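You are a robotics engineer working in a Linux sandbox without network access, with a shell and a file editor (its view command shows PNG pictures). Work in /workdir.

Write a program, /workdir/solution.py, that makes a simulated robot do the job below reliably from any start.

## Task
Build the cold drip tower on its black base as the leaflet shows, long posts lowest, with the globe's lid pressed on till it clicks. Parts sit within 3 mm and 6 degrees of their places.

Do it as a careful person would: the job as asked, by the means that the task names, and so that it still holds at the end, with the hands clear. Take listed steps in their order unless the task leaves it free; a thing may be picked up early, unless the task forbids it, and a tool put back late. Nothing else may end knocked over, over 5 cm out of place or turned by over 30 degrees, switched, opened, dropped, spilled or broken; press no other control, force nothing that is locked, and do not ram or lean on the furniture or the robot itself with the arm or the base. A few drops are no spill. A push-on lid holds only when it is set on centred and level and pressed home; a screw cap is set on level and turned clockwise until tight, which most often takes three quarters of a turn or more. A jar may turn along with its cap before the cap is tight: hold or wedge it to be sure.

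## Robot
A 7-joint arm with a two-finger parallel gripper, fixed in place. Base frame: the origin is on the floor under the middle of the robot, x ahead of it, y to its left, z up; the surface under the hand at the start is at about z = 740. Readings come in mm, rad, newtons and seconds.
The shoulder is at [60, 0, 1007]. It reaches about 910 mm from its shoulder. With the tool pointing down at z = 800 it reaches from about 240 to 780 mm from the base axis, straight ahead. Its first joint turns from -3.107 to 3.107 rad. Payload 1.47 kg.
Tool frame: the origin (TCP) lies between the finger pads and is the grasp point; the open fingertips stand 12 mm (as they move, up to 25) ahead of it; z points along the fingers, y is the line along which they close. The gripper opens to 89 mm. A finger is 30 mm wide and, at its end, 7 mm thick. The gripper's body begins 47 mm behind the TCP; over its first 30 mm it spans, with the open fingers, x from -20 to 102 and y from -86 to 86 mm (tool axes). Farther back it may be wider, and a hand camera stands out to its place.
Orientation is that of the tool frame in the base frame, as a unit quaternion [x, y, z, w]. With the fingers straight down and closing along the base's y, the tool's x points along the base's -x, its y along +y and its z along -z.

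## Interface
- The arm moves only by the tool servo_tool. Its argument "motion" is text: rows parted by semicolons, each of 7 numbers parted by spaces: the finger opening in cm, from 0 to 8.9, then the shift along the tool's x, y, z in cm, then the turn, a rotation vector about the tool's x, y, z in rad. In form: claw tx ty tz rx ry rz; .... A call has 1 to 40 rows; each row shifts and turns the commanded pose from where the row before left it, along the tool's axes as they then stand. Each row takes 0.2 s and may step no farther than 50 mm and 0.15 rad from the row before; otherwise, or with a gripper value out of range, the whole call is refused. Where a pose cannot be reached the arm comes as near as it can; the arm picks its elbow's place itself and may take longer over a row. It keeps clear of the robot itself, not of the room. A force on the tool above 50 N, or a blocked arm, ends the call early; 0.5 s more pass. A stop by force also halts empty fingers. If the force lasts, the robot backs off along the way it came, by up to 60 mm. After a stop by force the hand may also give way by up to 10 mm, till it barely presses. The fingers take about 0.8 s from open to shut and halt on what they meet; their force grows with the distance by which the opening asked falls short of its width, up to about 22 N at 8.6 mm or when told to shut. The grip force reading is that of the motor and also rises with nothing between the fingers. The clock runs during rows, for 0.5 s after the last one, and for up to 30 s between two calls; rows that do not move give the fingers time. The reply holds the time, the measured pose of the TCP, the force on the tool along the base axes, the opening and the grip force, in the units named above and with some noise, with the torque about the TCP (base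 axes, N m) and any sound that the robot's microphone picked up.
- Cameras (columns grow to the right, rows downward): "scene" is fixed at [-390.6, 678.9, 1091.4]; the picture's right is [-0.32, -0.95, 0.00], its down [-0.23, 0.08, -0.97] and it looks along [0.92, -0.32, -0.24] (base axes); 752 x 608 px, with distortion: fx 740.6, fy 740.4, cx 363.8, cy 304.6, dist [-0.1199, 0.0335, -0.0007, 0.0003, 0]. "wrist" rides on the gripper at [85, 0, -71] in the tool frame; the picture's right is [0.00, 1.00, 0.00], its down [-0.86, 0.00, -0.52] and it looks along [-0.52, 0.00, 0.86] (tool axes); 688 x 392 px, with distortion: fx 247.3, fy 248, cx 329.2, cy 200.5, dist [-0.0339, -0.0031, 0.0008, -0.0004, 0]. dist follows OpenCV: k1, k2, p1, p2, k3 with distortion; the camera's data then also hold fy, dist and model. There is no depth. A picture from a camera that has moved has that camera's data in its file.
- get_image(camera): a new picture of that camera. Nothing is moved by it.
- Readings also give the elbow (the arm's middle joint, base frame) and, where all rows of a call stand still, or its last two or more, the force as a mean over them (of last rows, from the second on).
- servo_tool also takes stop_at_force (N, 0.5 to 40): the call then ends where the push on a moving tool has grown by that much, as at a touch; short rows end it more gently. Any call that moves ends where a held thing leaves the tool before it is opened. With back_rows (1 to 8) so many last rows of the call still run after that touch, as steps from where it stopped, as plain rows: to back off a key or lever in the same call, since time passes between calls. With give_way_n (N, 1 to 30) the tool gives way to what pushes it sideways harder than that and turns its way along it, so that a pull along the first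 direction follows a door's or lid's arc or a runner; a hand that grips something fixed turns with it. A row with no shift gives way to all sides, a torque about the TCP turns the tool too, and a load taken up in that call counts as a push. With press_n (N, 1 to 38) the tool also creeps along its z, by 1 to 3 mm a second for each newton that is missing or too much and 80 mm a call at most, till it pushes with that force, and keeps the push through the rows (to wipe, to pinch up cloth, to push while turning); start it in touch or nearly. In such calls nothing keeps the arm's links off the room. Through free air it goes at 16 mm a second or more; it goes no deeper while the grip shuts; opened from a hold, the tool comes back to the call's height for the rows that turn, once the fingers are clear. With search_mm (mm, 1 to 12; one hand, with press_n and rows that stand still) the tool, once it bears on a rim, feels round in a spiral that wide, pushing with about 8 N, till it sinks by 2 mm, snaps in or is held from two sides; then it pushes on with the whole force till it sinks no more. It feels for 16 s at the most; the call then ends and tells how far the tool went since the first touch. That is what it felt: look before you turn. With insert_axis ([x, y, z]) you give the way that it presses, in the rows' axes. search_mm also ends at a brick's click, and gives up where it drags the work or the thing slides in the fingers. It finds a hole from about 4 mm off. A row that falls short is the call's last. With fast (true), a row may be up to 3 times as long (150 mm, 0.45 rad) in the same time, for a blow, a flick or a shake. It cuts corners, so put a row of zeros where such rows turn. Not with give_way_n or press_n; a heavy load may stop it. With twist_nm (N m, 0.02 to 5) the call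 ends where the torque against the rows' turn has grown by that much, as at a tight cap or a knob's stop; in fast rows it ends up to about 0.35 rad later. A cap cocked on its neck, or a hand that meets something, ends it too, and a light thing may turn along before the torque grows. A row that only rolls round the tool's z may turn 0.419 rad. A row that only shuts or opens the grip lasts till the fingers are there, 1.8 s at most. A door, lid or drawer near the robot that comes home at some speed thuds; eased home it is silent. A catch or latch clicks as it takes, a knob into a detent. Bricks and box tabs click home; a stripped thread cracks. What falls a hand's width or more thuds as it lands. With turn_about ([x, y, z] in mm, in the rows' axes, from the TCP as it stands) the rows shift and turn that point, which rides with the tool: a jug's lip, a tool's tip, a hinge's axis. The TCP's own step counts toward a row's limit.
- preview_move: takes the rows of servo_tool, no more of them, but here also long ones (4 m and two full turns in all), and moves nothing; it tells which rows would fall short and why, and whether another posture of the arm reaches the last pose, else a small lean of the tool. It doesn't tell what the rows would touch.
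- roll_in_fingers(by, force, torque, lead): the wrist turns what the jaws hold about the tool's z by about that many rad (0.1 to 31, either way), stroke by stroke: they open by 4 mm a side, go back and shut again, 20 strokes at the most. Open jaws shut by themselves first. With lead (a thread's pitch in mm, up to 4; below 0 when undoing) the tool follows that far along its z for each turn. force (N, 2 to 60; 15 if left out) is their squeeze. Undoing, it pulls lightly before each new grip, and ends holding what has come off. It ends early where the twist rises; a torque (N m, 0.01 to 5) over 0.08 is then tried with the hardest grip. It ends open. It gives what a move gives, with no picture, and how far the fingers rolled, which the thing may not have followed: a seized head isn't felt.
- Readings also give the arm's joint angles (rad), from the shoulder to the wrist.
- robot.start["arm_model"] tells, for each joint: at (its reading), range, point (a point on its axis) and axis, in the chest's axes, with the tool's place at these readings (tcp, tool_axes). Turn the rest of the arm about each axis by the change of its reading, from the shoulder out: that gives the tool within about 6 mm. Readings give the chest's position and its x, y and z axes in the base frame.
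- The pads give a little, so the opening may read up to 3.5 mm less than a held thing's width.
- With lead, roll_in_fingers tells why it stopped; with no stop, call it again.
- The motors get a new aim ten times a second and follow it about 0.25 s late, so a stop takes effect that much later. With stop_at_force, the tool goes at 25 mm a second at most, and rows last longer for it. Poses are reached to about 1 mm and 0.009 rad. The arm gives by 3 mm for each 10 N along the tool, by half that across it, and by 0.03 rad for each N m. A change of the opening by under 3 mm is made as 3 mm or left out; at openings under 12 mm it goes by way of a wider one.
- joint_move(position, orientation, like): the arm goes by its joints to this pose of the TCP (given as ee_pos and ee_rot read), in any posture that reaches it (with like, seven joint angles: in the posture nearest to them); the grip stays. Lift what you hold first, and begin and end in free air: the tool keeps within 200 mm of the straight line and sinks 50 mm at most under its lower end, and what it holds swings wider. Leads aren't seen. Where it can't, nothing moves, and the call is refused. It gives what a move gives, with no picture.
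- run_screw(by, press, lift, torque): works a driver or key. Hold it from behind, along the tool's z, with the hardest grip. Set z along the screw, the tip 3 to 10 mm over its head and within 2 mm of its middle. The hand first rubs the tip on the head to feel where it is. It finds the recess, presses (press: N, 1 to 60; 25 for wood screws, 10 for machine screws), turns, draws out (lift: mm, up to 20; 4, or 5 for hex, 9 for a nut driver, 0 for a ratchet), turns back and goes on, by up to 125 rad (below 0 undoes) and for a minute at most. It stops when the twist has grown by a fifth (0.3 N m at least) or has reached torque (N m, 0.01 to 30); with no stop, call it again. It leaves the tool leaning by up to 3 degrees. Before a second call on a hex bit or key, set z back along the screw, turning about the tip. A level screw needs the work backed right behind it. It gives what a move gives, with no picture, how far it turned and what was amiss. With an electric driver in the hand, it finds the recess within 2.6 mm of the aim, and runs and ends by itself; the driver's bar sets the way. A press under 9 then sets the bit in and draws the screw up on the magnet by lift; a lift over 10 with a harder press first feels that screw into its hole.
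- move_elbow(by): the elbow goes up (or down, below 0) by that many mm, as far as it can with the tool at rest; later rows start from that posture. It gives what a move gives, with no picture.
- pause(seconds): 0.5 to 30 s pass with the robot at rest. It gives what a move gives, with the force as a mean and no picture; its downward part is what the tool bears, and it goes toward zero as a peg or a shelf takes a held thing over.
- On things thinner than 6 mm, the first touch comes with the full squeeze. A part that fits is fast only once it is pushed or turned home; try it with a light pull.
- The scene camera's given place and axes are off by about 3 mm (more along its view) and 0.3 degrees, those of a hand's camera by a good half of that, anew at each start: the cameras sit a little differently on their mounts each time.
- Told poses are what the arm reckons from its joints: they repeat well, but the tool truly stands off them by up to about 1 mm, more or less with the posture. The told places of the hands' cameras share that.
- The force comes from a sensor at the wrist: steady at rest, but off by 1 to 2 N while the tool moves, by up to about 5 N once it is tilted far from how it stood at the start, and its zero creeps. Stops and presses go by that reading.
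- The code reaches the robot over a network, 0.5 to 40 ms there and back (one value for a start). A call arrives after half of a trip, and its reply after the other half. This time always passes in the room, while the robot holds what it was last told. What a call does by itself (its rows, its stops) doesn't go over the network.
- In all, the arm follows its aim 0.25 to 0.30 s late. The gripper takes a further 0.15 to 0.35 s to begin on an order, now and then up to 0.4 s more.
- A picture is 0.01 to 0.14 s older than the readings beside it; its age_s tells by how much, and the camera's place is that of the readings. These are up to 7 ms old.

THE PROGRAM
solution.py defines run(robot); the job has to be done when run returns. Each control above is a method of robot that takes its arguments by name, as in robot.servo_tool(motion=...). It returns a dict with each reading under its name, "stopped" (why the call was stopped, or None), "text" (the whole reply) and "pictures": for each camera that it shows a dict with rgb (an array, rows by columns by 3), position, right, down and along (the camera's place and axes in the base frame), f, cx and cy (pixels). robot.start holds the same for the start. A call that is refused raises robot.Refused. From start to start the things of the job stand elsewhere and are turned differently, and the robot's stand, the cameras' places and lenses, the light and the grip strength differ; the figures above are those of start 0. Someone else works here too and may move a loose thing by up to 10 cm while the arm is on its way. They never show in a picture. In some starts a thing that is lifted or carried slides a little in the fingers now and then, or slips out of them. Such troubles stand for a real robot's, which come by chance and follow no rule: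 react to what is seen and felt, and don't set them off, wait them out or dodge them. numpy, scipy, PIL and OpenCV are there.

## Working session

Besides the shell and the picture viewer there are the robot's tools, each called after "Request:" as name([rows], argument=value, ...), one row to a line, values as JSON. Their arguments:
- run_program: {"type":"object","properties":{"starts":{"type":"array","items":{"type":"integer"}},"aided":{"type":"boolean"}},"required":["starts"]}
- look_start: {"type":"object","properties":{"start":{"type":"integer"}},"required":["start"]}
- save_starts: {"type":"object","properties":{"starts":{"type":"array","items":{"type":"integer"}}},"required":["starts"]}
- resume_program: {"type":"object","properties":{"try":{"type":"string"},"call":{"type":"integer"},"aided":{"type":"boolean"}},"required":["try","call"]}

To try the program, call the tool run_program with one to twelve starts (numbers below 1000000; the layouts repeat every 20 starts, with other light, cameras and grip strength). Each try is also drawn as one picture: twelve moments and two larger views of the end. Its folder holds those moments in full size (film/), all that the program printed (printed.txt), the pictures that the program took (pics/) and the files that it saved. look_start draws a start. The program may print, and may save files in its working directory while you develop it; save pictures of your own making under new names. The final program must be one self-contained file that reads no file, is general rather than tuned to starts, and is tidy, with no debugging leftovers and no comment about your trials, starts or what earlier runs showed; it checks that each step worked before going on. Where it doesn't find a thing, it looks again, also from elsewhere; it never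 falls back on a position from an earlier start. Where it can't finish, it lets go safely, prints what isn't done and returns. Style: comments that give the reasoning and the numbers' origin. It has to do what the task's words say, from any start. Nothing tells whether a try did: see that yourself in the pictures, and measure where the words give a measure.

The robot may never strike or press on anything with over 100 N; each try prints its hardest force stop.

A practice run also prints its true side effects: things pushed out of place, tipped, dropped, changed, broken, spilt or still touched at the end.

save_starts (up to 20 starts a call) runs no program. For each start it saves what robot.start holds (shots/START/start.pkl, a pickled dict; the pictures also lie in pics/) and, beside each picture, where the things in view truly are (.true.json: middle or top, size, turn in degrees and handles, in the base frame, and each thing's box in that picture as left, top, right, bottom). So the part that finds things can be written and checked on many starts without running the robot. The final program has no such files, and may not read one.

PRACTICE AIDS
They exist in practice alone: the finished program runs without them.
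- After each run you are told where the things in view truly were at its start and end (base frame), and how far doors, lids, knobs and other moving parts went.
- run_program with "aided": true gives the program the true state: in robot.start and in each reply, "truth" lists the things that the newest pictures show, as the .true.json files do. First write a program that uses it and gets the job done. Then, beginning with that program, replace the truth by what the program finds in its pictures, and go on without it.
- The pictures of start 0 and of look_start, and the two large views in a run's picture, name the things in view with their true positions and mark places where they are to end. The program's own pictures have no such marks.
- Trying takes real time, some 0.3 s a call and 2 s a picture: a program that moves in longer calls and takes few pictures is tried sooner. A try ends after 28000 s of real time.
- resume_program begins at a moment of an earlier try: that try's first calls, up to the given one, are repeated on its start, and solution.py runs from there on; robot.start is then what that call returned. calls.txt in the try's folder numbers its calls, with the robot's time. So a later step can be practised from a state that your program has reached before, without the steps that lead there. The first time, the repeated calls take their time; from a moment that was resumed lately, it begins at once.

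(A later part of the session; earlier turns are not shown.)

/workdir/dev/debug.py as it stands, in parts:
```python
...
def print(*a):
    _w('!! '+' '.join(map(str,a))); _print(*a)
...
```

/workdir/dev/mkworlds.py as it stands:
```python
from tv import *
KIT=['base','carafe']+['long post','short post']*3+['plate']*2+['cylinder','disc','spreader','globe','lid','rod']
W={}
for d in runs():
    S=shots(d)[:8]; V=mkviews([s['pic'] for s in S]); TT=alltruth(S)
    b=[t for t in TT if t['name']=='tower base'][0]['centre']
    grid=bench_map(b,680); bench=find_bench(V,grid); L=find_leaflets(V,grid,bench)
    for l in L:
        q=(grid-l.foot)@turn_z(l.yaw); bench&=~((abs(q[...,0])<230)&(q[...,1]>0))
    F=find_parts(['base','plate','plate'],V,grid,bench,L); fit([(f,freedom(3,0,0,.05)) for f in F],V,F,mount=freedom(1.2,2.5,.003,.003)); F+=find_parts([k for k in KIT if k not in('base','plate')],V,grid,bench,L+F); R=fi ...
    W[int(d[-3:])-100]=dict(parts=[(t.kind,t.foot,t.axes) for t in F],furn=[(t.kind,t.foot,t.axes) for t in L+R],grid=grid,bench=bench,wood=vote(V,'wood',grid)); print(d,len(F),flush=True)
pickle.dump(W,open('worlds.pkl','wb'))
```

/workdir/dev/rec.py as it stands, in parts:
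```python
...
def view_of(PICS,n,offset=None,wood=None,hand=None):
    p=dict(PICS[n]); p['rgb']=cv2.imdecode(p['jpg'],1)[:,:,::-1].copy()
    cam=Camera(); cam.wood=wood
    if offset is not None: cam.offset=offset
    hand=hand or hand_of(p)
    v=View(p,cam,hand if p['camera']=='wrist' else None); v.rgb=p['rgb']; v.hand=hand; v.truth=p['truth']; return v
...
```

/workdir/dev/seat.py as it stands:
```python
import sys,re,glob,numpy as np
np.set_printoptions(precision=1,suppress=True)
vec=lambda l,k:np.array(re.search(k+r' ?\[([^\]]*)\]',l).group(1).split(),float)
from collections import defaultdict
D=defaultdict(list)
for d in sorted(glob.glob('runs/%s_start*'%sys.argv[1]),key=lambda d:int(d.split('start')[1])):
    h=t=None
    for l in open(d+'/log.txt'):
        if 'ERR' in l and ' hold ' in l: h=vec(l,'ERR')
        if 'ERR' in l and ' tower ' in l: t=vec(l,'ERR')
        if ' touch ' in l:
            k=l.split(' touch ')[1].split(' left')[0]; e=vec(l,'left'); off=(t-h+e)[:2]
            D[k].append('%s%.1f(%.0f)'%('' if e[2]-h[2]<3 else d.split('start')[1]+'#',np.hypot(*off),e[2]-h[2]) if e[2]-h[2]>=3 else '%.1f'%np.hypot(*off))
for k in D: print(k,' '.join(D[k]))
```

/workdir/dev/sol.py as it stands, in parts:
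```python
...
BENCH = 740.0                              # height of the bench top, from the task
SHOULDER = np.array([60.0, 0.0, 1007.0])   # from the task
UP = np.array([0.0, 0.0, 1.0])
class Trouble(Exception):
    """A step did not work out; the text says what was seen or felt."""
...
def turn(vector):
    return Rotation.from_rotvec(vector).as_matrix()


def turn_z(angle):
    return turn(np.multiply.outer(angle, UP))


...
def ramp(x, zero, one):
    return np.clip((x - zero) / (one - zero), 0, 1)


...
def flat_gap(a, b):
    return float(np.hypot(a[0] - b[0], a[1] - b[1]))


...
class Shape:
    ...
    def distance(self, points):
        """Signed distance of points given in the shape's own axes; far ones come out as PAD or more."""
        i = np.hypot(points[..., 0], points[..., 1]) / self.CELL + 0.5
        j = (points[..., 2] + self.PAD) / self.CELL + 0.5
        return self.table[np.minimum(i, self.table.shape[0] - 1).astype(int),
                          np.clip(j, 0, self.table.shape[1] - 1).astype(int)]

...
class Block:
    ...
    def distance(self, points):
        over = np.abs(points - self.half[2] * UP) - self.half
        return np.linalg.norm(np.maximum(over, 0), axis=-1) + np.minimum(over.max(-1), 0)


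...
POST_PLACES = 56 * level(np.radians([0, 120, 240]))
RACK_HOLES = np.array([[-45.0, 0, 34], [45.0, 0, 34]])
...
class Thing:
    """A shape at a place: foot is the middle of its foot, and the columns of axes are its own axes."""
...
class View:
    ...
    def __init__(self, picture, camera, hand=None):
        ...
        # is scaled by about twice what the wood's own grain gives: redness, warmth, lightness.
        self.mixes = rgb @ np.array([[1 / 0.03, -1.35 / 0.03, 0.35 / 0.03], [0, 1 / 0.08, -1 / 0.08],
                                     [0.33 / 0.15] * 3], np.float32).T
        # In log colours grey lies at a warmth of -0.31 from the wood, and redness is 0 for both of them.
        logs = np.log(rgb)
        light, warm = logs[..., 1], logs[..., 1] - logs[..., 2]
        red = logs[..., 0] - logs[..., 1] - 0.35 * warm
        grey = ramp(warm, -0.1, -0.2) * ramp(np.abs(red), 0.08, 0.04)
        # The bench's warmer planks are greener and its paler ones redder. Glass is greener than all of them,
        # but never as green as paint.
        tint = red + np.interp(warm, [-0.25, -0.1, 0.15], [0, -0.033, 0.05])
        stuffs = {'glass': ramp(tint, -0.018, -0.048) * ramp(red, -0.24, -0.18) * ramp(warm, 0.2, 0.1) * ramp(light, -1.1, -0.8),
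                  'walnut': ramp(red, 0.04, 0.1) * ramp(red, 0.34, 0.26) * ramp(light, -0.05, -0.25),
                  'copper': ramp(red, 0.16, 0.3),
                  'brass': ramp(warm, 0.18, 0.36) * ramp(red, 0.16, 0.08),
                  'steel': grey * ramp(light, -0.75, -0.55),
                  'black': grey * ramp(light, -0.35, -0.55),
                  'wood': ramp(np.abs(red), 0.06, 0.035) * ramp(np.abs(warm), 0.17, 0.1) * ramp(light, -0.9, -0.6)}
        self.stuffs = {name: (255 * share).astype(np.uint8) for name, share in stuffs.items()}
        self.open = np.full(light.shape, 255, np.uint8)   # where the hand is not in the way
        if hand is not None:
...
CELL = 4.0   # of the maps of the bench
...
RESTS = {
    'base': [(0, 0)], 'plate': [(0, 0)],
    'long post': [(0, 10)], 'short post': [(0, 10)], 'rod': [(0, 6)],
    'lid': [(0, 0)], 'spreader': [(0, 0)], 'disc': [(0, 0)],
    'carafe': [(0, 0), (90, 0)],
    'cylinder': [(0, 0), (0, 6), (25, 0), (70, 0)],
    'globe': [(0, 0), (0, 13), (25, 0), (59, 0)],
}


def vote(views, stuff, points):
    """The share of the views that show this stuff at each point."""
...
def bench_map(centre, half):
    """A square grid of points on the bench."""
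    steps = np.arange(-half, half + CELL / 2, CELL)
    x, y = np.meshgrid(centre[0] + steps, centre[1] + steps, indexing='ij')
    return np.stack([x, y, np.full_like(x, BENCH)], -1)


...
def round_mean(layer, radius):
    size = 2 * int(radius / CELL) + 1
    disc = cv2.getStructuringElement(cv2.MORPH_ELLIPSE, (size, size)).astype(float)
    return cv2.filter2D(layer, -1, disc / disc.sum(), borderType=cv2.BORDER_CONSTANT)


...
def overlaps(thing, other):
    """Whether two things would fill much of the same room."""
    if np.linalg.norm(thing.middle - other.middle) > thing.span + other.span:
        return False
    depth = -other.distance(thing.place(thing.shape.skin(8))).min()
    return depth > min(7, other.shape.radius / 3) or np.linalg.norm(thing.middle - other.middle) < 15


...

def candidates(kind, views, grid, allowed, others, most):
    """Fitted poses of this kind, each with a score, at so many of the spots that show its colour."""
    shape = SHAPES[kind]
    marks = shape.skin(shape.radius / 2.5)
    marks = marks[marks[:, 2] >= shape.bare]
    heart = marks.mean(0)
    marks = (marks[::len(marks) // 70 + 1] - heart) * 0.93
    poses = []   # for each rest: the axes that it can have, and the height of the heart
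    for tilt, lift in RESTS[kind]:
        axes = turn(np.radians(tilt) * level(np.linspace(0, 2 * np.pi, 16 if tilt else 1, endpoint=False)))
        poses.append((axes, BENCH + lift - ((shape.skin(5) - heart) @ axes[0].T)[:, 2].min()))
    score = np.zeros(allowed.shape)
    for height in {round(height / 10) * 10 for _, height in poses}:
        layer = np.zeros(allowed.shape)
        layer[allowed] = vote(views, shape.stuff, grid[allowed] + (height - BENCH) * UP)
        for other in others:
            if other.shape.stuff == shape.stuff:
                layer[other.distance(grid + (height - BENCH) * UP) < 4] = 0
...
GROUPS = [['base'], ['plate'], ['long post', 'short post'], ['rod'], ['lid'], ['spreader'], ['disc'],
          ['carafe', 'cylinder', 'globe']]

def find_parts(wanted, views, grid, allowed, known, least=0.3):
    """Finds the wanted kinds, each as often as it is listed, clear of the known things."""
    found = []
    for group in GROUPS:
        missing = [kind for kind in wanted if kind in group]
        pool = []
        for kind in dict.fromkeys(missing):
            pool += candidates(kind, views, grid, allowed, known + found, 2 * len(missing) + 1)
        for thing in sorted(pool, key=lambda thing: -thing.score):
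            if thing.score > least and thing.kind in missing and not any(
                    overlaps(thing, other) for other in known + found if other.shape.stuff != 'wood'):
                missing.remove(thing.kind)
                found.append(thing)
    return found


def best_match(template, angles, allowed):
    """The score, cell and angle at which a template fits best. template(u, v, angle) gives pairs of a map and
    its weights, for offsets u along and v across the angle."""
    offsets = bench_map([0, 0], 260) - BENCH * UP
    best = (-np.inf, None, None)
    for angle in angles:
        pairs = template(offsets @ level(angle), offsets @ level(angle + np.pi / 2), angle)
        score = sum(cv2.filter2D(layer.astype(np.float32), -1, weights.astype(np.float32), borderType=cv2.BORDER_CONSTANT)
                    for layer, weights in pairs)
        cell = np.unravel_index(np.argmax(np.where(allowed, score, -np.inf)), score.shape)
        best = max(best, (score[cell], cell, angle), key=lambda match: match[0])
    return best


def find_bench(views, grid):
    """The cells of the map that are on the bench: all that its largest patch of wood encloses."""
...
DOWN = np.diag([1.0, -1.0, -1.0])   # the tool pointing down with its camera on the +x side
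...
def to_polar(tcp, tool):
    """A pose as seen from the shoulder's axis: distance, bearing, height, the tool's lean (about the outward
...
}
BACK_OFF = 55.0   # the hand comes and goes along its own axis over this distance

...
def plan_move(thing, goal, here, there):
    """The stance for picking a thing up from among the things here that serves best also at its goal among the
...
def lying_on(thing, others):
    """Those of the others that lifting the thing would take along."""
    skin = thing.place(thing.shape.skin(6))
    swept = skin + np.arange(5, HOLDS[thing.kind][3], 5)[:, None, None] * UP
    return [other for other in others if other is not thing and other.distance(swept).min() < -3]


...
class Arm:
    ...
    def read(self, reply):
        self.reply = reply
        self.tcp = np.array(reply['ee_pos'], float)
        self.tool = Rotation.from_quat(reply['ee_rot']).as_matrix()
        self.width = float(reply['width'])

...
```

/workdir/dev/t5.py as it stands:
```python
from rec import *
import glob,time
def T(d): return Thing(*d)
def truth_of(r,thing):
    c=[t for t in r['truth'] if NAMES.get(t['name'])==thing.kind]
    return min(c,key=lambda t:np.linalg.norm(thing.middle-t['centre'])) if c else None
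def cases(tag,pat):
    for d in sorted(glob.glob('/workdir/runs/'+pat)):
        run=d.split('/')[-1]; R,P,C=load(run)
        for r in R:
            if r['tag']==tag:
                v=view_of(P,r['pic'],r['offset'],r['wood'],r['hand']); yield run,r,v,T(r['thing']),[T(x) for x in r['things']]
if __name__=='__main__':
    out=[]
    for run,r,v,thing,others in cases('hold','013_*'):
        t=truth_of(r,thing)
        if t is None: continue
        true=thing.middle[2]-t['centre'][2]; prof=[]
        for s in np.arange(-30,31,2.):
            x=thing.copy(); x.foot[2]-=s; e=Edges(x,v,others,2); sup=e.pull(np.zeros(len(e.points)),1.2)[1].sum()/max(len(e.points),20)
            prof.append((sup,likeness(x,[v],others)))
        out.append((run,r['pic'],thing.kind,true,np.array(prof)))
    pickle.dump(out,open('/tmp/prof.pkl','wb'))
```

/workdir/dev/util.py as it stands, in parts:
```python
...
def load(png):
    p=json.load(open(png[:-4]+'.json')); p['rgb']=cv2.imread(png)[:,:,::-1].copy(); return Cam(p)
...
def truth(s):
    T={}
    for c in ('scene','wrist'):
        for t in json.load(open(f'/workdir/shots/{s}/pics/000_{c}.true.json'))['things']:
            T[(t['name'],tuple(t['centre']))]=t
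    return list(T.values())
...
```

View /tmp/v/a.png

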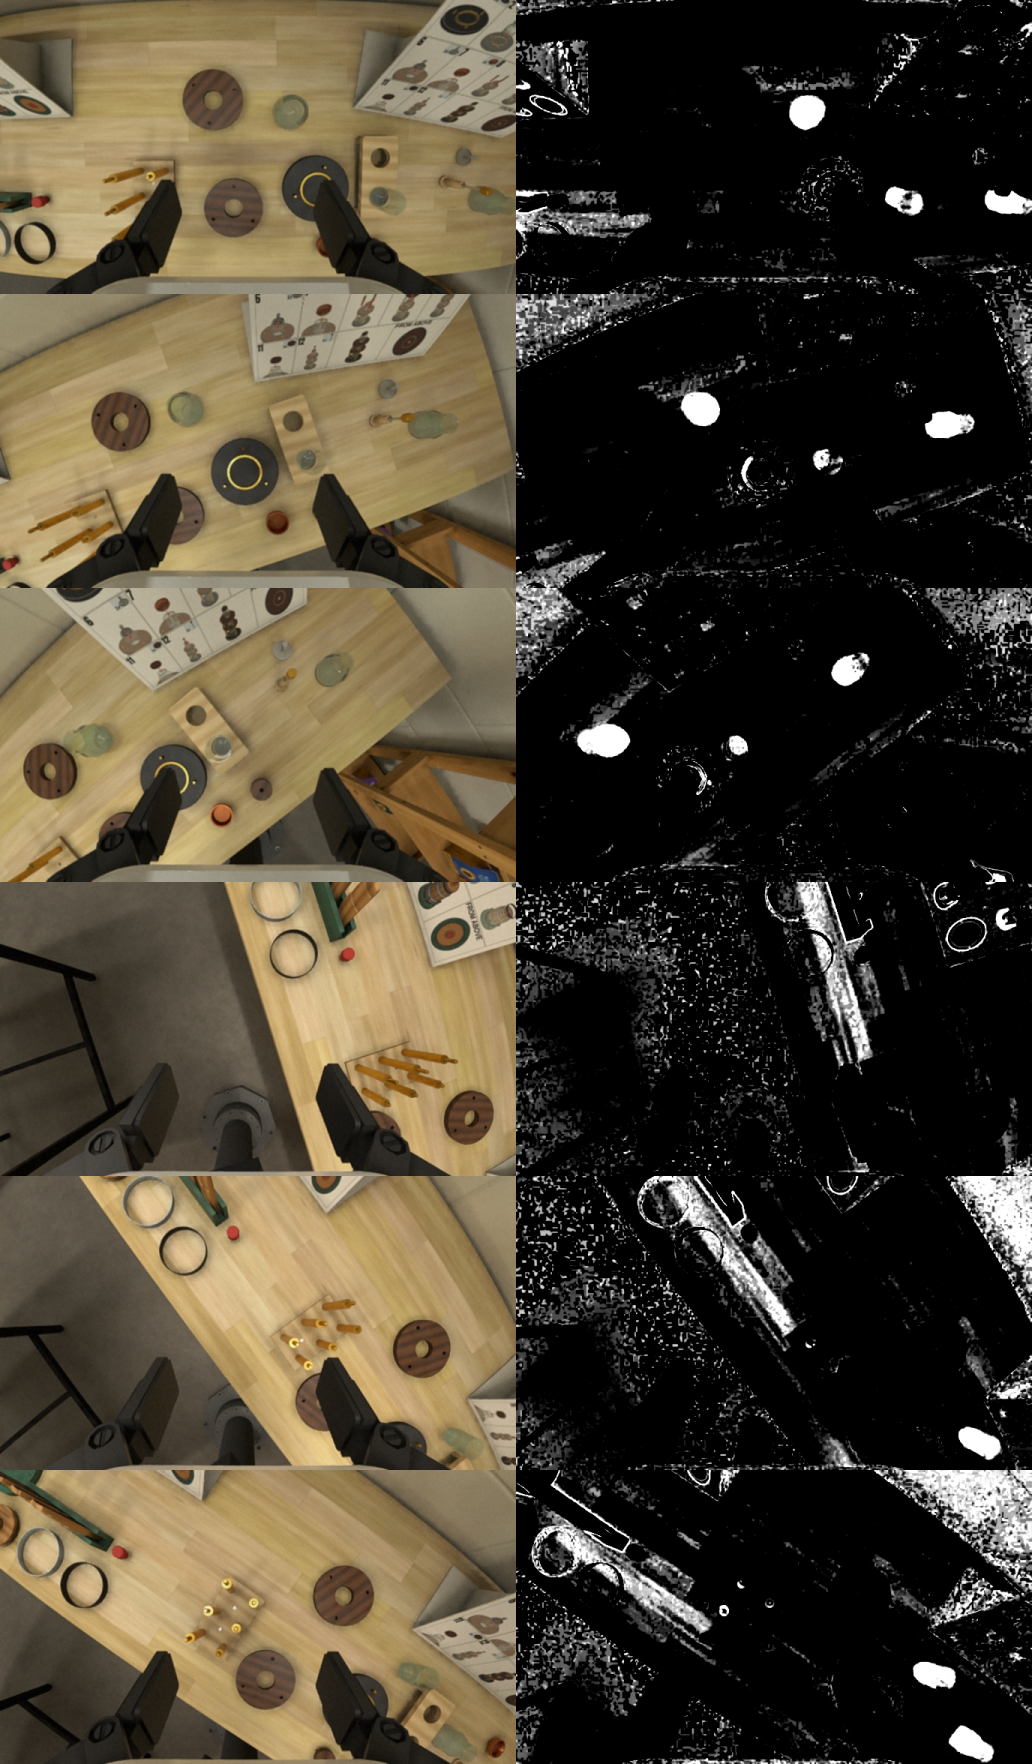

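```bash
cd /workdir && python3 - <<'E'
p='src/20_see.py'; s=open(p).read()
old=s[s.index("        # The bench's warmer planks"):s.index("                  'walnut':")]
new="""        # Glass is greener than the bench, whose warmer planks are a little green too, but never as green as paint.
        tint = red + 0.33 * np.clip(warm, 0, 0.15)
        stuffs = {'glass': ramp(tint, -0.015, -0.05) * ramp(red, -0.24, -0.18) * ramp(warm, 0.2, 0.1) * ramp(light, -1.1, -0.8),
"""
s=s.replace(old,new); open(p,'w').write(s)
E
cat src/[0-5]*.py > dev/sol.py; cd dev; python3 - <<'E'
from util import *
for s in range(20):
    try: T=truth(s)
    except Exception as e: print(s,e); continue
    st=pickle.load(open('/workdir/shots/%d/start.pkl'%s,'rb'))
    b=lambda p:np.degrees(np.arctan2(p[1],p[0]-60)); r=lambda p:np.hypot(p[1],p[0]-60)
    B=[t for t in T if t['name']=='tower base'][0]['centre']
    print(s,'hand',np.round(st['ee_pos']),'%.0f'%b(st['ee_pos']),'base %.0f r %.0f'%(b(B),r(B)),'span %.0f %.0f'%(min(b(t['centre']) for t in T)-b(B),max(b(t['centre']) for t in T)-b(B)),'r %.0f %.0f'%(min(r(t['centre']) for t in T),max(r(t['centre']) for t in T)),len(T))
E
cat > /tmp/a.py <<'E'
import sys; sys.path.insert(0,'/workdir/dev')
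from t5 import *
KIT=['carafe']+['long post','short post']*3+['cylinder','disc','spreader','globe','lid','rod']
for st in (4,1,2,5,6,7,8,9,10,15,16,3):
    R,P,C=load('013_start%d'%st)
    ks=sorted(P)[:8]
    V=[view_of(P,k) for k in ks]; w=np.median([v.wood for v in V],0)
    V=[view_of(P,k,wood=w,offset=R[0]['offset']) for k in ks]
    things=[T(x) for x in R[0]['things']]
    known=[t for t in things if t.kind in('base','plate','leaflet','rack')]
    base=[t for t in things if t.kind=='base'][0]
    grid=bench_map(base.foot,680); bench=find_bench(V,grid)
    for l in known:
        if l.kind=='leaflet':
            q=(grid-l.foot)@turn_z(l.yaw); bench&=~((abs(q[...,0])<230)&(q[...,1]>0))
    F=find_parts(KIT,V,grid,bench,known)
    print(st,len(F),' '.join('%s %.2f'%(f.kind[:3],f.score) for f in F if f.kind in('cylinder','globe','carafe','disc','rod')),[f.middle for f in F if f.kind=='cylinder'])
E
python3 t2.py > /tmp/new.txt 2>&1 & python3 /tmp/a.py; wait; cat /tmp/new.txt
```

```text
0 hand [ 477.   93. 1076.] 13 base 38 r 550 span -37 46 r 341 732 16
1 hand [ 390.  142. 1090.] 23 base 45 r 455 span -39 43 r 434 732 16
2 hand [ 159.  459. 1065.] 78 base 43 r 595 span -41 38 r 392 779 16
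3 hand [464. -19. 999.] -3 base 31 r 405 span -36 49 r 405 737 16
4 hand [ 310.  390. 1010.] 57 base 26 r 528 span -34 49 r 411 804 16
5 hand [ 462. -268. 1015.] -34 base 1 r 505 span -44 51 r 310 673 16
6 hand [ 265.  276. 1053.] 53 base -0 r 466 span -38 45 r 316 732 16
7 hand [ 456.   77. 1063.] 11 base 41 r 657 span -31 37 r 484 785 16
8 hand [ 307.  420. 1074.] 60 base 50 r 463 span -50 42 r 423 704 16
9 hand [ 118.  502. 1016.] 83 base 43 r 589 span -42 45 r 328 709 16
10 hand [ 472.  250. 1021.] 31 base 45 r 559 span -38 43 r 383 673 16
11 hand [ 421.  219. 1052.] 31 base 47 r 462 span -46 38 r 384 716 16
12 hand [ 419.  331. 1046.] 43 base 40 r 473 span -41 41 r 473 746 16
13 hand [460.  43. 999.] 6 base 32 r 508 span -36 43 r 303 755 16
14 hand [ 397.  356. 1075.] 47 base 37 r 469 span -38 47 r 341 773 16
15 hand [441.  41. 998.] 6 base 7 r 412 span -41 45 r 256 658 16
16 hand [ 389.   98. 1087.] 17 base 26 r 469 span -31 51 r 389 792 16
17 hand [ 423.  109. 1056.] 17 base 38 r 609 span -42 39 r 411 783 16
18 hand [ 446. -125. 1000.] -18 base 21 r 589 span -41 43 r 432 863 16
19 hand [ 440.  195. 1035.] 27 base 17 r 398 span -21 58 r 372 781 16
4 13 rod 0.43 dis 0.46 glo 0.63 car 0.55 cyl 0.38 [array([220.92, 834.61, 775.08])]
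1 13 rod 0.54 dis 0.59 glo 0.58 car 0.56 cyl 0.55 [array([555.64, 411.74, 777.  ])]
2 13 rod 0.44 dis 0.66 glo 0.62 car 0.62 cyl 0.47 [array([573.35,  22.19, 777.  ])]
5 13 rod 0.46 dis 0.61 car 0.69 glo 0.66 cyl 0.54 [array([ 386.05, -298.26,  777.  ])]
6 13 rod 0.51 dis 0.31 car 0.57 cyl 0.53 glo 0.36 [array([666.59, -50.71, 777.  ])]
7 13 rod 0.47 dis 0.35 glo 0.62 car 0.61 cyl 0.55 [array([372.06, 369.48, 777.  ])]
8 13 rod 0.51 dis 0.61 car 0.60 glo 0.59 cyl 0.45 [array([555.83, 155.56, 777.  ])]
9 13 rod 0.50 dis 0.33 car 0.62 glo 0.56 cyl 0.48 [array([670.13, 177.18, 777.  ])]
10 13 rod 0.53 dis 0.57 car 0.66 glo 0.62 cyl 0.56 [array([330.76, 271.22, 777.  ])]
15 13 rod 0.46 dis 0.67 glo 0.61 cyl 0.55 car 0.53 [array([310.46,  51.86, 777.  ])]
16 13 rod 0.45 dis 0.52 glo 0.64 car 0.64 cyl 0.55 [array([668.07,  71.35, 777.  ])]
3 13 rod 0.43 dis 0.64 glo 0.59 car 0.58 cyl 0.50 [array([555.47, 293.34, 777.  ])]
100 1.5 7.3 0.5 1 rack 1 [] rod 0.49 dis 0.54 car 0.61 cyl 0.61 glo 0.60
101 1.6 6.0 0.5 1 rack 1 [] rod 0.49 dis 0.59 glo 0.57 cyl 0.55 car 0.54
102 1.7 6.2 0.6 1 rack 1 [] rod 0.51 dis 0.67 car 0.69 glo 0.66 cyl 0.54
103 1.7 8.3 0.5 1 rack 1 ['globe e[ 3.41 -3.68  0.  ] tilt 59/59 yaw 0.0 s0.65', 'rod e[ 0.03 -0.41  0.  ] tilt 0/1 yaw 0.0 s0.44'] rod 0.44 dis 0.62 glo 0.65 car 0.61 cyl 0.51
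104 1.6 7.5 0.5 1 rack 1 ['cylinder e[0.26 0.67 0.  ] tilt 0/0 yaw 0.0 s0.40', 'disc e[0.32 2.15 0.  ] tilt 0/0 yaw 0.0 s0.45'] rod 0.46 dis 0.45 glo 0.68 car 0.64 cyl 0.40
105 1.6 6.7 0.5 1 rack 1 [] rod 0.47 dis 0.59 glo 0.68 car 0.67 cyl 0.55
106 1.7 5.6 0.5 1 rack 1 [] rod 0.54 dis 0.60 glo 0.72 car 0.59 cyl 0.56
107 1.6 6.8 0.5 1 rack 1 [] rod 0.45 dis 0.47 glo 0.59 car 0.55 cyl 0.54
108 1.6 6.5 0.5 1 rack 1 [] rod 0.53 dis 0.58 glo 0.64 car 0.64 cyl 0.54
109 1.7 7.3 0.5 1 rack 1 [] rod 0.53 dis 0.46 car 0.64 glo 0.61 cyl 0.51
110 1.7 7.0 0.5 1 rack 1 [] rod 0.47 dis 0.57 glo 0.60 car 0.60 cyl 0.59
111 1.6 7.2 0.5 1 rack 1 [] rod 0.50 dis 0.57 car 0.66 glo 0.64 cyl 0.53
112 1.6 5.8 0.5 1 rack 1 ['MISSING drip spreader'] rod 0.49 dis 0.53 car 0.63 glo 0.58 cyl 0.52
113 1.6 7.4 0.5 1 rack 1 ['cylinder e[ 9.61 -4.27  0.  ] tilt 70/70 yaw 0.0 s0.52', 'rod e[1.47 0.42 0.  ] tilt 0/1 yaw 0.0 s0.43'] rod 0.43 dis 0.56 car 0.60 glo 0.52 cyl 0.52
114 1.6 6.6 0.6 1 rack 1 [] rod 0.51 dis 0.67 glo 0.56 car 0.55 cyl 0.54
115 1.6 5.9 0.5 1 rack 1 [] rod 0.49 dis 0.67 glo 0.68 cyl 0.63 car 0.61
116 1.6 7.2 0.5 1 rack 1 [] rod 0.45 dis 0.51 glo 0.63 car 0.61 cyl 0.54
118 1.6 6.2 0.4 1 rack 1 ['rod e[ 0.28 -2.53  0.  ] tilt 0/1 yaw 0.0 s0.44'] rod 0.44 dis 0.61 glo 0.61 car 0.59 cyl 0.49
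119 1.4 7.3 0.6 1 rack 1 [] rod 0.47 dis 0.69 car 0.70 glo 0.68 cyl 0.53
```

```bash
cd /workdir && python3 dev/seat.py 013; grep -h -B1 " search " runs/013_*/log.txt | grep -v "^--" | cut -c1-110 | head -70; grep -h "HEARD\|STOP" runs/013_*/log.txt | sed 's/[0-9]\+/N/g' | sort | uniq -c | sort -rn | head -20; cat dev/t11.py | head -30
```

```text
carafe 2.2 1.3 1.4 0.9 2.9 2.5 1.7 2.8 2.3 2.0 1.6 1.8
long post 1.7 1.7 1.8 2#1.1(10) 1.3 2.5 2#4.3(11) 1.5 0.2 0.6 1.5 1.7 1.7 2.4 2.4 1.4 2.2 1.6 2.4 0.9 0.7 1.3 1.3 8#2.2(11) 0.9 1.0 1.0 0.7 1.4 2.1 2.1 0.9 0.2 1.5 1.8 1.9 1.1 16#3.0(12)
plate 0.8 1.6 3#1.2(24) 1.3 1.1 0.5 1.5 1.2 0.9 0.9 0.3 1.2 2.0 0.7 1.9 1.0 1.4 1.1 0.6 2.0 2.2
cylinder 1#1.5(14) 1.1 5#0.4(14) 0.8 8#2.3(14) 9#2.2(14) 1.1 1.1 16#1.2(14)
disc 1#2.9(43) 2.2 2.1 7#1.0(4) 1.6 1.6 16#2.5(43)
spreader 1#1.7(6) 1.1 0.4 1.4 1.7 0.8 1.0
short post 0.6 0.6 1.1 1.6 2.5 2.1 1.0 0.5 0.9 1.2 5#2.5(11) 2.0 0.3 1.9 1.7 1.3 2.6 1.5 2.1 0.9 1.0 0.1 1.2 0.6 1.7 2.9 16#1.5(10) 16#0.9(11) 1.7
globe 1#2.4(12) 5#1.8(12) 5#3.3(11) 5#5.1(12) 5#5.0(13) 5#5.6(12) 7#2.0(12) 10#1.4(11) 0.9
lid 1#1.1(6) 1.5 1.9 1.4
rod 1.6 0.3 1.7 1.0
    STOP 133 stopped in row 2: it sank and bears again, or is held from two sides; the commanded pose is now t
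  133 search cylinder left [ 3.4  0.2 -0.1] F[-0.3 -0.1  0. ] w54.0
    STOP 149 stopped in row 2: it sank and bears again, or is held from two sides; the commanded pose is now t
  149 search disc left [-2.1  1.5 -0.3] F[ 0.1 -0.6  0.9] w11.6
    STOP 168 stopped in row 2: it sank and bears again, or is held from two sides; the commanded pose is now t
  168 search spreader left [-1.8 -0.1 -1.8] F[ 0.3 -0.3  1.1] w55.2
    STOP 256 stopped in row 2: it sank and bears again, or is held from two sides; the commanded pose is now t
  256 search globe left [-3.9  1.8  0.6] F[ 0.6 -0.7  1.3] w48.0
    STOP 275 stopped in row 2: it sank and bears again, or is held from two sides; the commanded pose is now t
  275 search lid left [ 3.9 -4.1  0.2] F[0.1 0.6 1.9] w51.1
    STOP 242 stopped in row 2: it sank and bears again, or is held from two sides; the commanded pose is now t
  242 search globe left [-2.5  2.   0.4] F[ 0.1 -1.   0.8] w47.9
  76 touch long post left [ 0.4 -0.7  3.6] F[0.4 0.4 1.1] w17.6
  77 search long post left [ 0.9 -0.5  1.1] F[1.1 0.4 5.8] w18.0
  206 touch short post left [ 0.5  0.2 17. ] F[0.4 0.2 0.3] w17.6
  207 search short post left [ 0.1 -1.6 14.4] F[-1.5 -0.1  8.2] w17.6
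  215 touch short post left [-0.6 -0.1 14.6] F[0.5 0.4 0.4] w17.6
  216 search short post left [ 0.8  0.1 13.5] F[-1.3 -0.7  8.4] w17.6
  224 touch short post left [ 1.  -0.3 13.6] F[-0.3  0.5  0.2] w17.6
  225 search short post left [ 0.7 -0.2 13. ] F[-1.8 -0.6  8.1] w17.6
  230 touch short post left [ 0.2  0.1 13.1] F[0.3 0.  0.9] w17.6
  231 search short post left [ 0.5 -0.2 12.4] F[-0.9  0.9  8.5] w17.6
  239 touch short post left [ 0.6 -0.4 12.6] F[-0.5  0.   0.5] w17.6
  240 search short post left [ 1.3  0.3 12. ] F[-2.2  0.2  8.7] w17.6
  88 touch long post left [ 0.4  0.2 11.6] F[-0.7  0.2 -0.3] w18.2
  89 search long post left [ 0.8  3.9 -1.7] F[ 0.3 -1.1  5.5] w17.5
    STOP 129 stopped in row 2: it sank and bears again, or is held from two sides; the commanded pose is now t
  129 search cylinder left [0.9 1.9 0.2] F[-1.  -0.1  0.7] w54.1
    STOP 148 stopped in row 2: it sank and bears again, or is held from two sides; the commanded pose is now t
  148 search disc left [ 1.  -1.8 -0. ] F[-0.8  0.5  0.9] w11.9
  219 touch short post left [ 0.1 -0.  11.1] F[ 0.  -0.3  0.4] w18.2
  220 search short post left [ 0.1 -0.3 10.9] F[0.3 0.1 7.4] w18.2
  225 touch short post left [ 0.2  0.2 11.2] F[-0.6  0.1  0.4] w18.2
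  226 search short post left [ 0.5  0.3 11. ] F[-0.1  0.4  7.2] w18.2
  52 touch long post left [-0.2  0.2 13.5] F[ 0.1 -0.2 -0.5] w17.6
  53 search long post left [-0.2  0.5  1.7] F[-0.3 -2.   7.9] w17.6
  93 touch long post left [-0.4  1.2  9.4] F[-0.4 -0.3 -0.4] w17.6
  94 search long post left [-0.6  0.7  8. ] F[-0.4  0.5  8. ] w17.6
    STOP 103 stopped in row 2: it sank and bears again, or is held from two sides; the commanded pose is now t
  103 search long post left [0.8 0.9 8.2] F[-0.2 -0.2  1.1] w17.6
  111 touch long post left [0.1 0.1 8.1] F[-2.3  0.5  1.3] w17.6
  112 search long post left [0.7 0.3 6.3] F[-3.6  0.1  7.7] w18.0
  107 touch plate left [ 1.8  0.2 23.8] F[ 0.2 -0.3  1.6] w53.2
  108 search plate left [ 0.6 -0.1 23.3] F[ 0.4 -0.3  6.1] w53.2
  221 touch short post left [ 0.2  0.2 16. ] F[-0.3 -0.8  0.4] w17.6
  222 search short post left [ 0.9  0.7 14.2] F[ 0.2 -2.3  8.7] w17.6
  230 touch short post left [ 0.4  0.6 14.6] F[ 0.  -0.7  0.9] w17.6
  231 search short post left [ 0.2  0.9 13.7] F[ 0.5 -2.6  8.2] w17.6
  238 touch short post left [ 0.6 -0.2 13.4] F[ 0.  -0.2  0.9] w17.6
  239 search short post left [ 1.3  0.  12.8] F[-0.7 -1.9  7.3] w17.6
  244 touch short post left [-0.1 -0.1 13. ] F[ 0.5 -1.   0.6] w17.6
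  245 search short post left [ 0.7 -0.1 12.3] F[-0.1 -1.2  7.2] w17.6
    STOP 128 stopped in row 2: it sank and bears again, or is held from two sides; the commanded pose is now t
  128 search cylinder left [-0.5  0.7 -0.3] F[-1.  -0.5  0.5] w53.9
    STOP 202 stopped in row 2: it sank and bears again, or is held from two sides; the commanded pose is now t
  202 search short post left [-2.  -0.2  0.6] F[ 0.2 -0.2  0.1] w18.0
  256 touch globe left [ 0.4  0.3 11.5] F[-0.9 -0.5 -0.1] w47.3
  257 search globe left [-0.9 -0.9  9.5] F[-2.2 -0.1  6.1] w46.9
  265 touch globe left [ 0.   0.4 11. ] F[-1.2 -0.5  0.1] w46.9
  266 search globe left [ 2.7  0.4 11.2] F[-2.4 -0.4  6.5] w46.9
  272 touch globe left [ 0.3  0.2 11.6] F[-1.  -0.6  0. ] w46.9
  273 search globe left [ 2.2  4.  11. ] F[-2.6 -1.5  8.6] w46.9
  279 touch globe left [ 0.8 -0.2 11.9] F[-0.7 -0.5 -0.3] w46.9
  280 search globe left [ 2.7 -0.8 11.1] F[-2.3 -0.2  6.7] w46.9
  287 touch globe left [ 0.3 -0.2 11.7] F[-0.7 -0.7 -0.2] w46.9
  288 search globe left [-0.1 -2.1 10.6] F[-1.9  0.6  6.5] w46.9
  110 touch plate left [1.1 0.4 4.7] F[-0.3 -0.7  0.5] w53.2
  111 search plate left [1.2 0.4 4.7] F[-1.2 -0.2  6.7] w53.2
  119 touch plate left [-0.7 -0.5  5. ] F[ 0.3 -0.3 -0.7] w53.2
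  120 search plate left [ 0.3 -0.3  4.7] F[-1.3  0.4  7.7] w53.2
     14     STOP N stopped in row N: it sank and bears again, or is held from two sides; the commanded pose is now the measured one
      4     HEARD N snap
from t5 import *
ims=[]
for run in('013_start1','013_start4','013_start7','013_start10','013_start5'):
    R,P,C=load(run); V=[view_of(P,n,R[0]['offset'],R[0]['wood']) for n in sorted(P)[:11]]
    th=[T(x) for x in R[0]['things']]; out=[]
    g=[t for t in R[0]['things'] if t[0] in('globe','cylinder')]
    for h in(30,32,34,36):
        SHAPES['rack']=Block(190,85,h,np.array([[-45.,0,h],[45.,0,h]]))
        r=[T(x) for x in R[0]['things'] if x[0]=='rack'][0]
        s=fit([(r,freedom(3,0,0,.03))],V,[t for t in th if t.kind!='rack'])[0]
        out.append((h,round(s,2),min((np.round(((x[1]-r.foot)@r.axes)[:2],1).tolist() for x in g),key=np.linalg.norm)))
        if h==34: v=min(V,key=lambda v:np.linalg.norm(v.pose()[0]-r.middle)); ims.append(draw(v,[r],sc=3,around=r.middle,half=100))
    print(run,out)
mont(ims[:4],2,'/tmp/v/a.png')
```

```bash
cd /workdir && python3 - <<'E'
p='src/20_see.py'; s=open(p).read()
s=s.replace("""        # Glass is greener than the bench, whose warmer planks are a little green too, but never as green as paint.
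        tint = red + 0.33 * np.clip(warm, 0, 0.15)
""","""        # Glass is greener than the bench, whose warmer planks are a little green too, but never as green as paint.
        tint = red + np.interp(warm, [-0.25, -0.1, 0, 0.15], [0, -0.012, 0, 0.05])
""")
open(p,'w').write(s)

p='src/30_find.py'; s=open(p).read()
s=s.replace("""    'globe': [(0, 0), (0, 13), (25, 0), (59, 0)],
}
""","""    'globe': [(0, 0), (0, 13), (25, 0), (59, 0)],
}
# The further rests of parts that have been dropped or knocked.
FALLEN = {'long post': [(0, 0), (90, 0)], 'short post': [(0, 0), (90, 0)], 'rod': [(86, 0)], 'disc': [(61, 0)]}
""")
s=s.replace('''def candidates(kind, views, grid, allowed, others, most):
    """Fitted poses of this kind, each with a score, at so many of the spots that show its colour."""''','''def candidates(kind, rests, views, grid, allowed, others, most):
    """Fitted poses of this kind, each with a score, at so many of the spots that show its colour."""''')
s=s.replace("    for tilt, lift in RESTS[kind]:\n        axes = turn(np.radians(tilt)","    for tilt, lift in rests:\n        axes = turn(np.radians(tilt)")
old=s[s.index("def find_parts"):s.index("def best_match")]
new='''def find_parts(wanted, views, grid, allowed, known, fallen=False):
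    """Finds the wanted kinds, each as often as it is listed, clear of the known things."""
    bases = [thing for thing in known if thing.kind == 'base']

    def rank(thing):
        """The kit is laid out within about 450 mm of its base; what stands farther off may be other people's."""
        return thing.score * (1 - 0.4 * ramp(flat_gap(thing.foot, bases[0].foot), 480, 650) if bases else 1)

    found = []
    for group in GROUPS:
        missing = [kind for kind in wanted if kind in group]
        pool = []
        for kind in dict.fromkeys(missing):
            rests = RESTS[kind] + FALLEN.get(kind, []) * fallen
            pool += candidates(kind, rests, views, grid, allowed, known + found, 2 * len(missing) + 2)
        for thing in sorted(pool, key=rank, reverse=True):
            if rank(thing) > 0.3 and thing.kind in missing and not any(
                    overlaps(thing, other) for other in known + found if other.shape.stuff != 'wood'):
                missing.remove(thing.kind)
                found.append(thing)
    return found


'''
s=s.replace(old,new)
open(p,'w').write(s)
E
cat > src/45_order.py <<'E'
# ------------------------------------------------------------------------------------ the order of work

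# The leaflet's steps: the kind of part, the step whose part gives its place, and its foot's height over that one's.
STEPS = ([('base', None, 0), ('carafe', 0, 16)] + [('long post', 0, 16)] * 3
         + [('plate', 0, 112), ('cylinder', 5, -16), ('disc', 6, 31), ('spreader', 6, 68)] + [('short post', 5, 12)] * 3
         + [('plate', 5, 82), ('globe', 12, -9), ('lid', 13, 90), ('rod', 14, -61)])
AWKWARD = 5.0   # a move's cost at which it comes near the arm's limits or within a few mm of other things


def goal_on(tower):
    """Where the next part belongs, going by the tower as it stands."""
    kind, step, height = STEPS[len(tower)]
    foot = tower[step].foot + height * UP
    if kind.endswith('post'):
        foot += tower[step].axes @ POST_PLACES[sum(thing.kind == kind for thing in tower)]
    return Thing(kind, foot, turn_z(tower[step].yaw))


def without(things, *gone):
    return [thing for thing in things if thing not in gone]


def cost_of(stance):
    return stance.cost if stance else np.inf


class Scene:
    """What is known to stand where, and what to move next."""

    def __init__(self):
        self.furniture, self.loose, self.tower = [], [], []
        self.bare = np.zeros((0, 4))   # points of the bench, each with the radius of bare wood round it
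        self.set_aside = []            # the kinds that have been set aside, once for each time
        self.foreseen = False          # whether all steps to come have been thought through for these places

    def things(self, *but):
        return without(self.furniture + self.loose + self.tower, *but)

    def next_move(self):
        """The part to move next, the stance to take it in and its place aside, or None if it goes on the tower.
        A part that is in the way, or that the growing tower would put out of reach, is set aside in good time."""
        tower, loose, due = list(self.tower), list(self.loose), None
        while len(tower) < len(STEPS) and not (due and self.foreseen):
            goal = goal_on(tower)
            # The near posts stand in the way of the far ones; the far plate is best taken while the tower is low.
            parts = sorted((thing for thing in loose if thing.kind == goal.kind),
                           key=lambda thing: flat_gap(thing.foot, SHOULDER), reverse=goal.kind == 'plate')
            thing, stance = parts[0] if parts else None, None
            for part in parts:
                others = without(self.furniture + loose + tower, part)
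                trial = None if lying_on(part, loose) else plan_move(part, goal, others, others)
                if cost_of(trial) < cost_of(stance):
                    thing, stance = part, trial
                if cost_of(stance) < AWKWARD:
                    break
            if thing and cost_of(stance) > AWKWARD:
                remedy = self.remedy(thing, goal, cost_of(stance), loose, tower)
                if remedy:
                    return remedy
            if not due and not stance:
                raise Trouble(f'there is no way to take the {goal.kind}')
            due = due or (thing, stance, None)
            loose = without(loose, thing)
            tower.append(goal)
        self.foreseen = True
        return due

    def remedy(self, thing, goal, cost, loose, tower):
        """A move aside that makes this thing's move to its goal clearly easier, or None."""
        for rider in lying_on(thing, loose):
            return self.move_aside(rider, AWKWARD)
        near = [other for other in without(loose, thing) if flat_gap(other.middle, thing.middle) < other.span + 110]
        for other in sorted(near, key=lambda other: flat_gap(other.middle, thing.middle))[:2]:
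            others = without(self.furniture + loose + tower, thing, other)
            if cost_of(plan_move(thing, goal, others, others)) < min(cost - 1.5, AWKWARD):
                move = self.move_aside(other, AWKWARD)
                if move:
                    return move
        return self.move_aside(thing, min(cost - 1.5, AWKWARD + 3))

    def move_aside(self, thing, bound):
        """The easiest move of a part to a place from which its move to the tower costs less than the bound."""
        if self.set_aside.count(thing.kind) >= 3 or lying_on(thing, self.loose):
            return None
        others, best, least = self.things(thing), None, np.inf
        for place, later in self.places_aside(thing):
            stance = plan_move(thing, place, others, others) if later < bound else None
            if cost_of(stance) + later < least:
                best, least = (thing, stance, place), stance.cost + later
        return best

    def places_aside(self, thing):
        """Places where a part can wait, each with the cost of taking it from there to the tower, the least first."""
        others = self.things(thing)
        if thing.kind in ('globe', 'cylinder'):   # they hardly stand on their spouts, which is what the rack is for
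            feet = [rack.place(hole) - SEATS[thing.kind][0] * UP for rack in others if rack.kind == 'rack' for hole in RACK_HOLES]
            feet = [foot for foot in feet if all(flat_gap(foot, other.middle) > 45 for other in without(self.loose, thing))]
        elif thing.kind == 'rod':
            feet = [stand.foot + RESTS['rod'][0][1] * UP for stand in others if stand.kind == 'rod stand']
        else:
            feet = self.bare_spots(thing.shape.radius, others)
        tower = list(self.tower)
        while thing.kind in [kind for kind, _, _ in STEPS[len(tower) + 1:]]:
            tower.append(goal_on(tower))
        done = [kind for kind, _, _ in STEPS[:len(tower)]]
        then = self.furniture + tower + [other for other in without(self.loose, thing) if other.kind not in done]
        places = [Thing(thing.kind, foot, turn_z(thing.yaw + spin)) for foot in feet
                  for spin in ((0, 0.7, 1.4) if thing.kind == 'plate' else (0,))]
        return sorted(((place, cost_of(plan_move(place, goal_on(tower), then, then))) for place in places), key=lambda pair: pair[1])

    def bare_spots(self, radius, others, most=5):
        """Separate spots of bare bench for a thing of this radius, with room for the hand and in easy reach."""
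        spots = self.bare[self.bare[:, 3] > radius + 15, :3]
        clear = np.min([other.distance(spots + 8 * UP) for other in others], 0) - radius
        from_tower = np.linalg.norm(spots - self.tower[0].foot, axis=1) - radius
        worth = np.minimum(clear, 55) + np.minimum(from_tower, 200) / 2 - np.abs(np.linalg.norm((spots - SHOULDER)[:, :2], axis=1) - 470) / 3
        worth[(clear < 25) | (from_tower < 120)] = -np.inf
        chosen = []
        while len(chosen) < most and np.isfinite(worth).any():
            chosen.append(spots[np.argmax(worth)])
            worth[np.linalg.norm(spots - chosen[-1], axis=1) < 70] = -np.inf
        return chosen


E
python3 - <<'E'
p='/workdir/src/40_plan.py'; s=open(p).read()
s=s.replace("""BACK_OFF = 55.0 ""","""# How far over its seat a part's foot enters what it goes into, and at what height it bears if it misses.
SEATS = {
    'carafe': (6, 6), 'long post': (12, 10.5), 'short post': (11, 10.5), 'plate': (23, 23), 'cylinder': (28, 14),
    'disc': (43, 43), 'spreader': (6, 6), 'globe': (21, 11), 'lid': (6, 6), 'rod': (79, 79),
}
BACK_OFF = 55.0 """)
open(p,'w').write(s)
E
cat src/[0-5]*.py > dev/sol.py; cat > dev/t12.py <<'E'
from tv import *
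import time
W=pickle.load(open('/workdir/dev/worlds.pkl','rb'))
def scene_of(w):
    sc=Scene(); parts=[Thing(*p) for p in w['parts']]
    sc.furniture=[Thing(*p) for p in w['furn']]
    sc.tower=[p for p in parts if p.kind=='base']; sc.loose=[p for p in parts if p.kind!='base']
    for p in sc.loose:
        if p.kind=='rod' or p.kind.endswith('post'): sc.furniture.append(Thing(p.kind.split()[-1]+' stand',np.r_[p.foot[:2],BENCH]))
    free=ndimage.distance_transform_edt(w['bench']&(round_mean(w['wood'],8)>0.6))*CELL
    sc.bare=np.dstack([w['grid'],free])[::4,::4].reshape(-1,4)
    return sc
if __name__=='__main__':
  for n in [int(a) for a in sys.argv[1:]] or sorted(W):
    sc=scene_of(W[n]); out=[]; t0=time.time()
    try:
        while len(sc.tower)<len(STEPS):
            thing,stance,place=sc.next_move()
            sc.loose.remove(thing)
            if place: sc.loose.append(place); sc.set_aside.append(thing.kind); sc.foreseen=False; out.append('ASIDE(%s %.1f -> %s)'%(thing.kind,stance.cost,np.round(to_polar(place.foot,DOWN)[:2]*[1,57]-[0,57*to_polar(sc.tower[0].foot,DOWN)[1]])))
            else: sc.tower.append(goal_on(sc.tower)); out.append('%s %.1f'%(thing.kind[:3],stance.cost) if stance.cost>1.5 else '.')
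    except Trouble as e: out.append('TROUBLE %s'%e)
    print(n,'%.0fs'%(time.time()-t0),' '.join(out),flush=True)
E
cd dev; python3 mkworlds.py >/dev/null; python3 t12.py 0 1 2 3 4 5 6 7 8 9 > /tmp/o1.txt 2>&1 & python3 t12.py 10 11 12 13 14 15 16 18 19 > /tmp/o2.txt 2>&1; wait; cat /tmp/o1.txt /tmp/o2.txt
```

```text
Still running in the background as job /tmp/bash_jobs.1000/c5c937705ffd (pid 3977).
```

```bash
cat /tmp/o1.txt /tmp/o2.txt; ps aux | grep python | head
```

```text
0 68s . . . . . . dis 2.9 spr 1.8 . . . . . . .
1 66s . . . . pla 1.5 . dis 2.9 spr 2.3 . . . . . . .
2 61s . . . . . . dis 2.9 spr 1.6 . . . . . . rod 1.7
3 67s . . . . . . dis 2.9 spr 1.6 . . . . glo 1.7 lid 1.8 .
10 72s . . . . . . dis 2.9 spr 1.6 . . . . . . .
11 88s ASIDE(globe 0.3 -> [644. -16.]) . . . . . . dis 4.2 spr 1.6 . . . . . . .
12 40s . . . . pla 1.7 . dis 3.0 TROUBLE there is no way to take the spreader
13 76s ASIDE(cylinder 7.9 -> [657. -16.]) . . . . . . dis 2.9 spr 1.6 . . . TROUBLE there is no way to take the plate
14 63s . . . . . . dis 2.9 spr 1.6 . . . . . . .
agent     4111  0.0  0.0   4320  2656 ?        S    15:48   0:00 grep python
```

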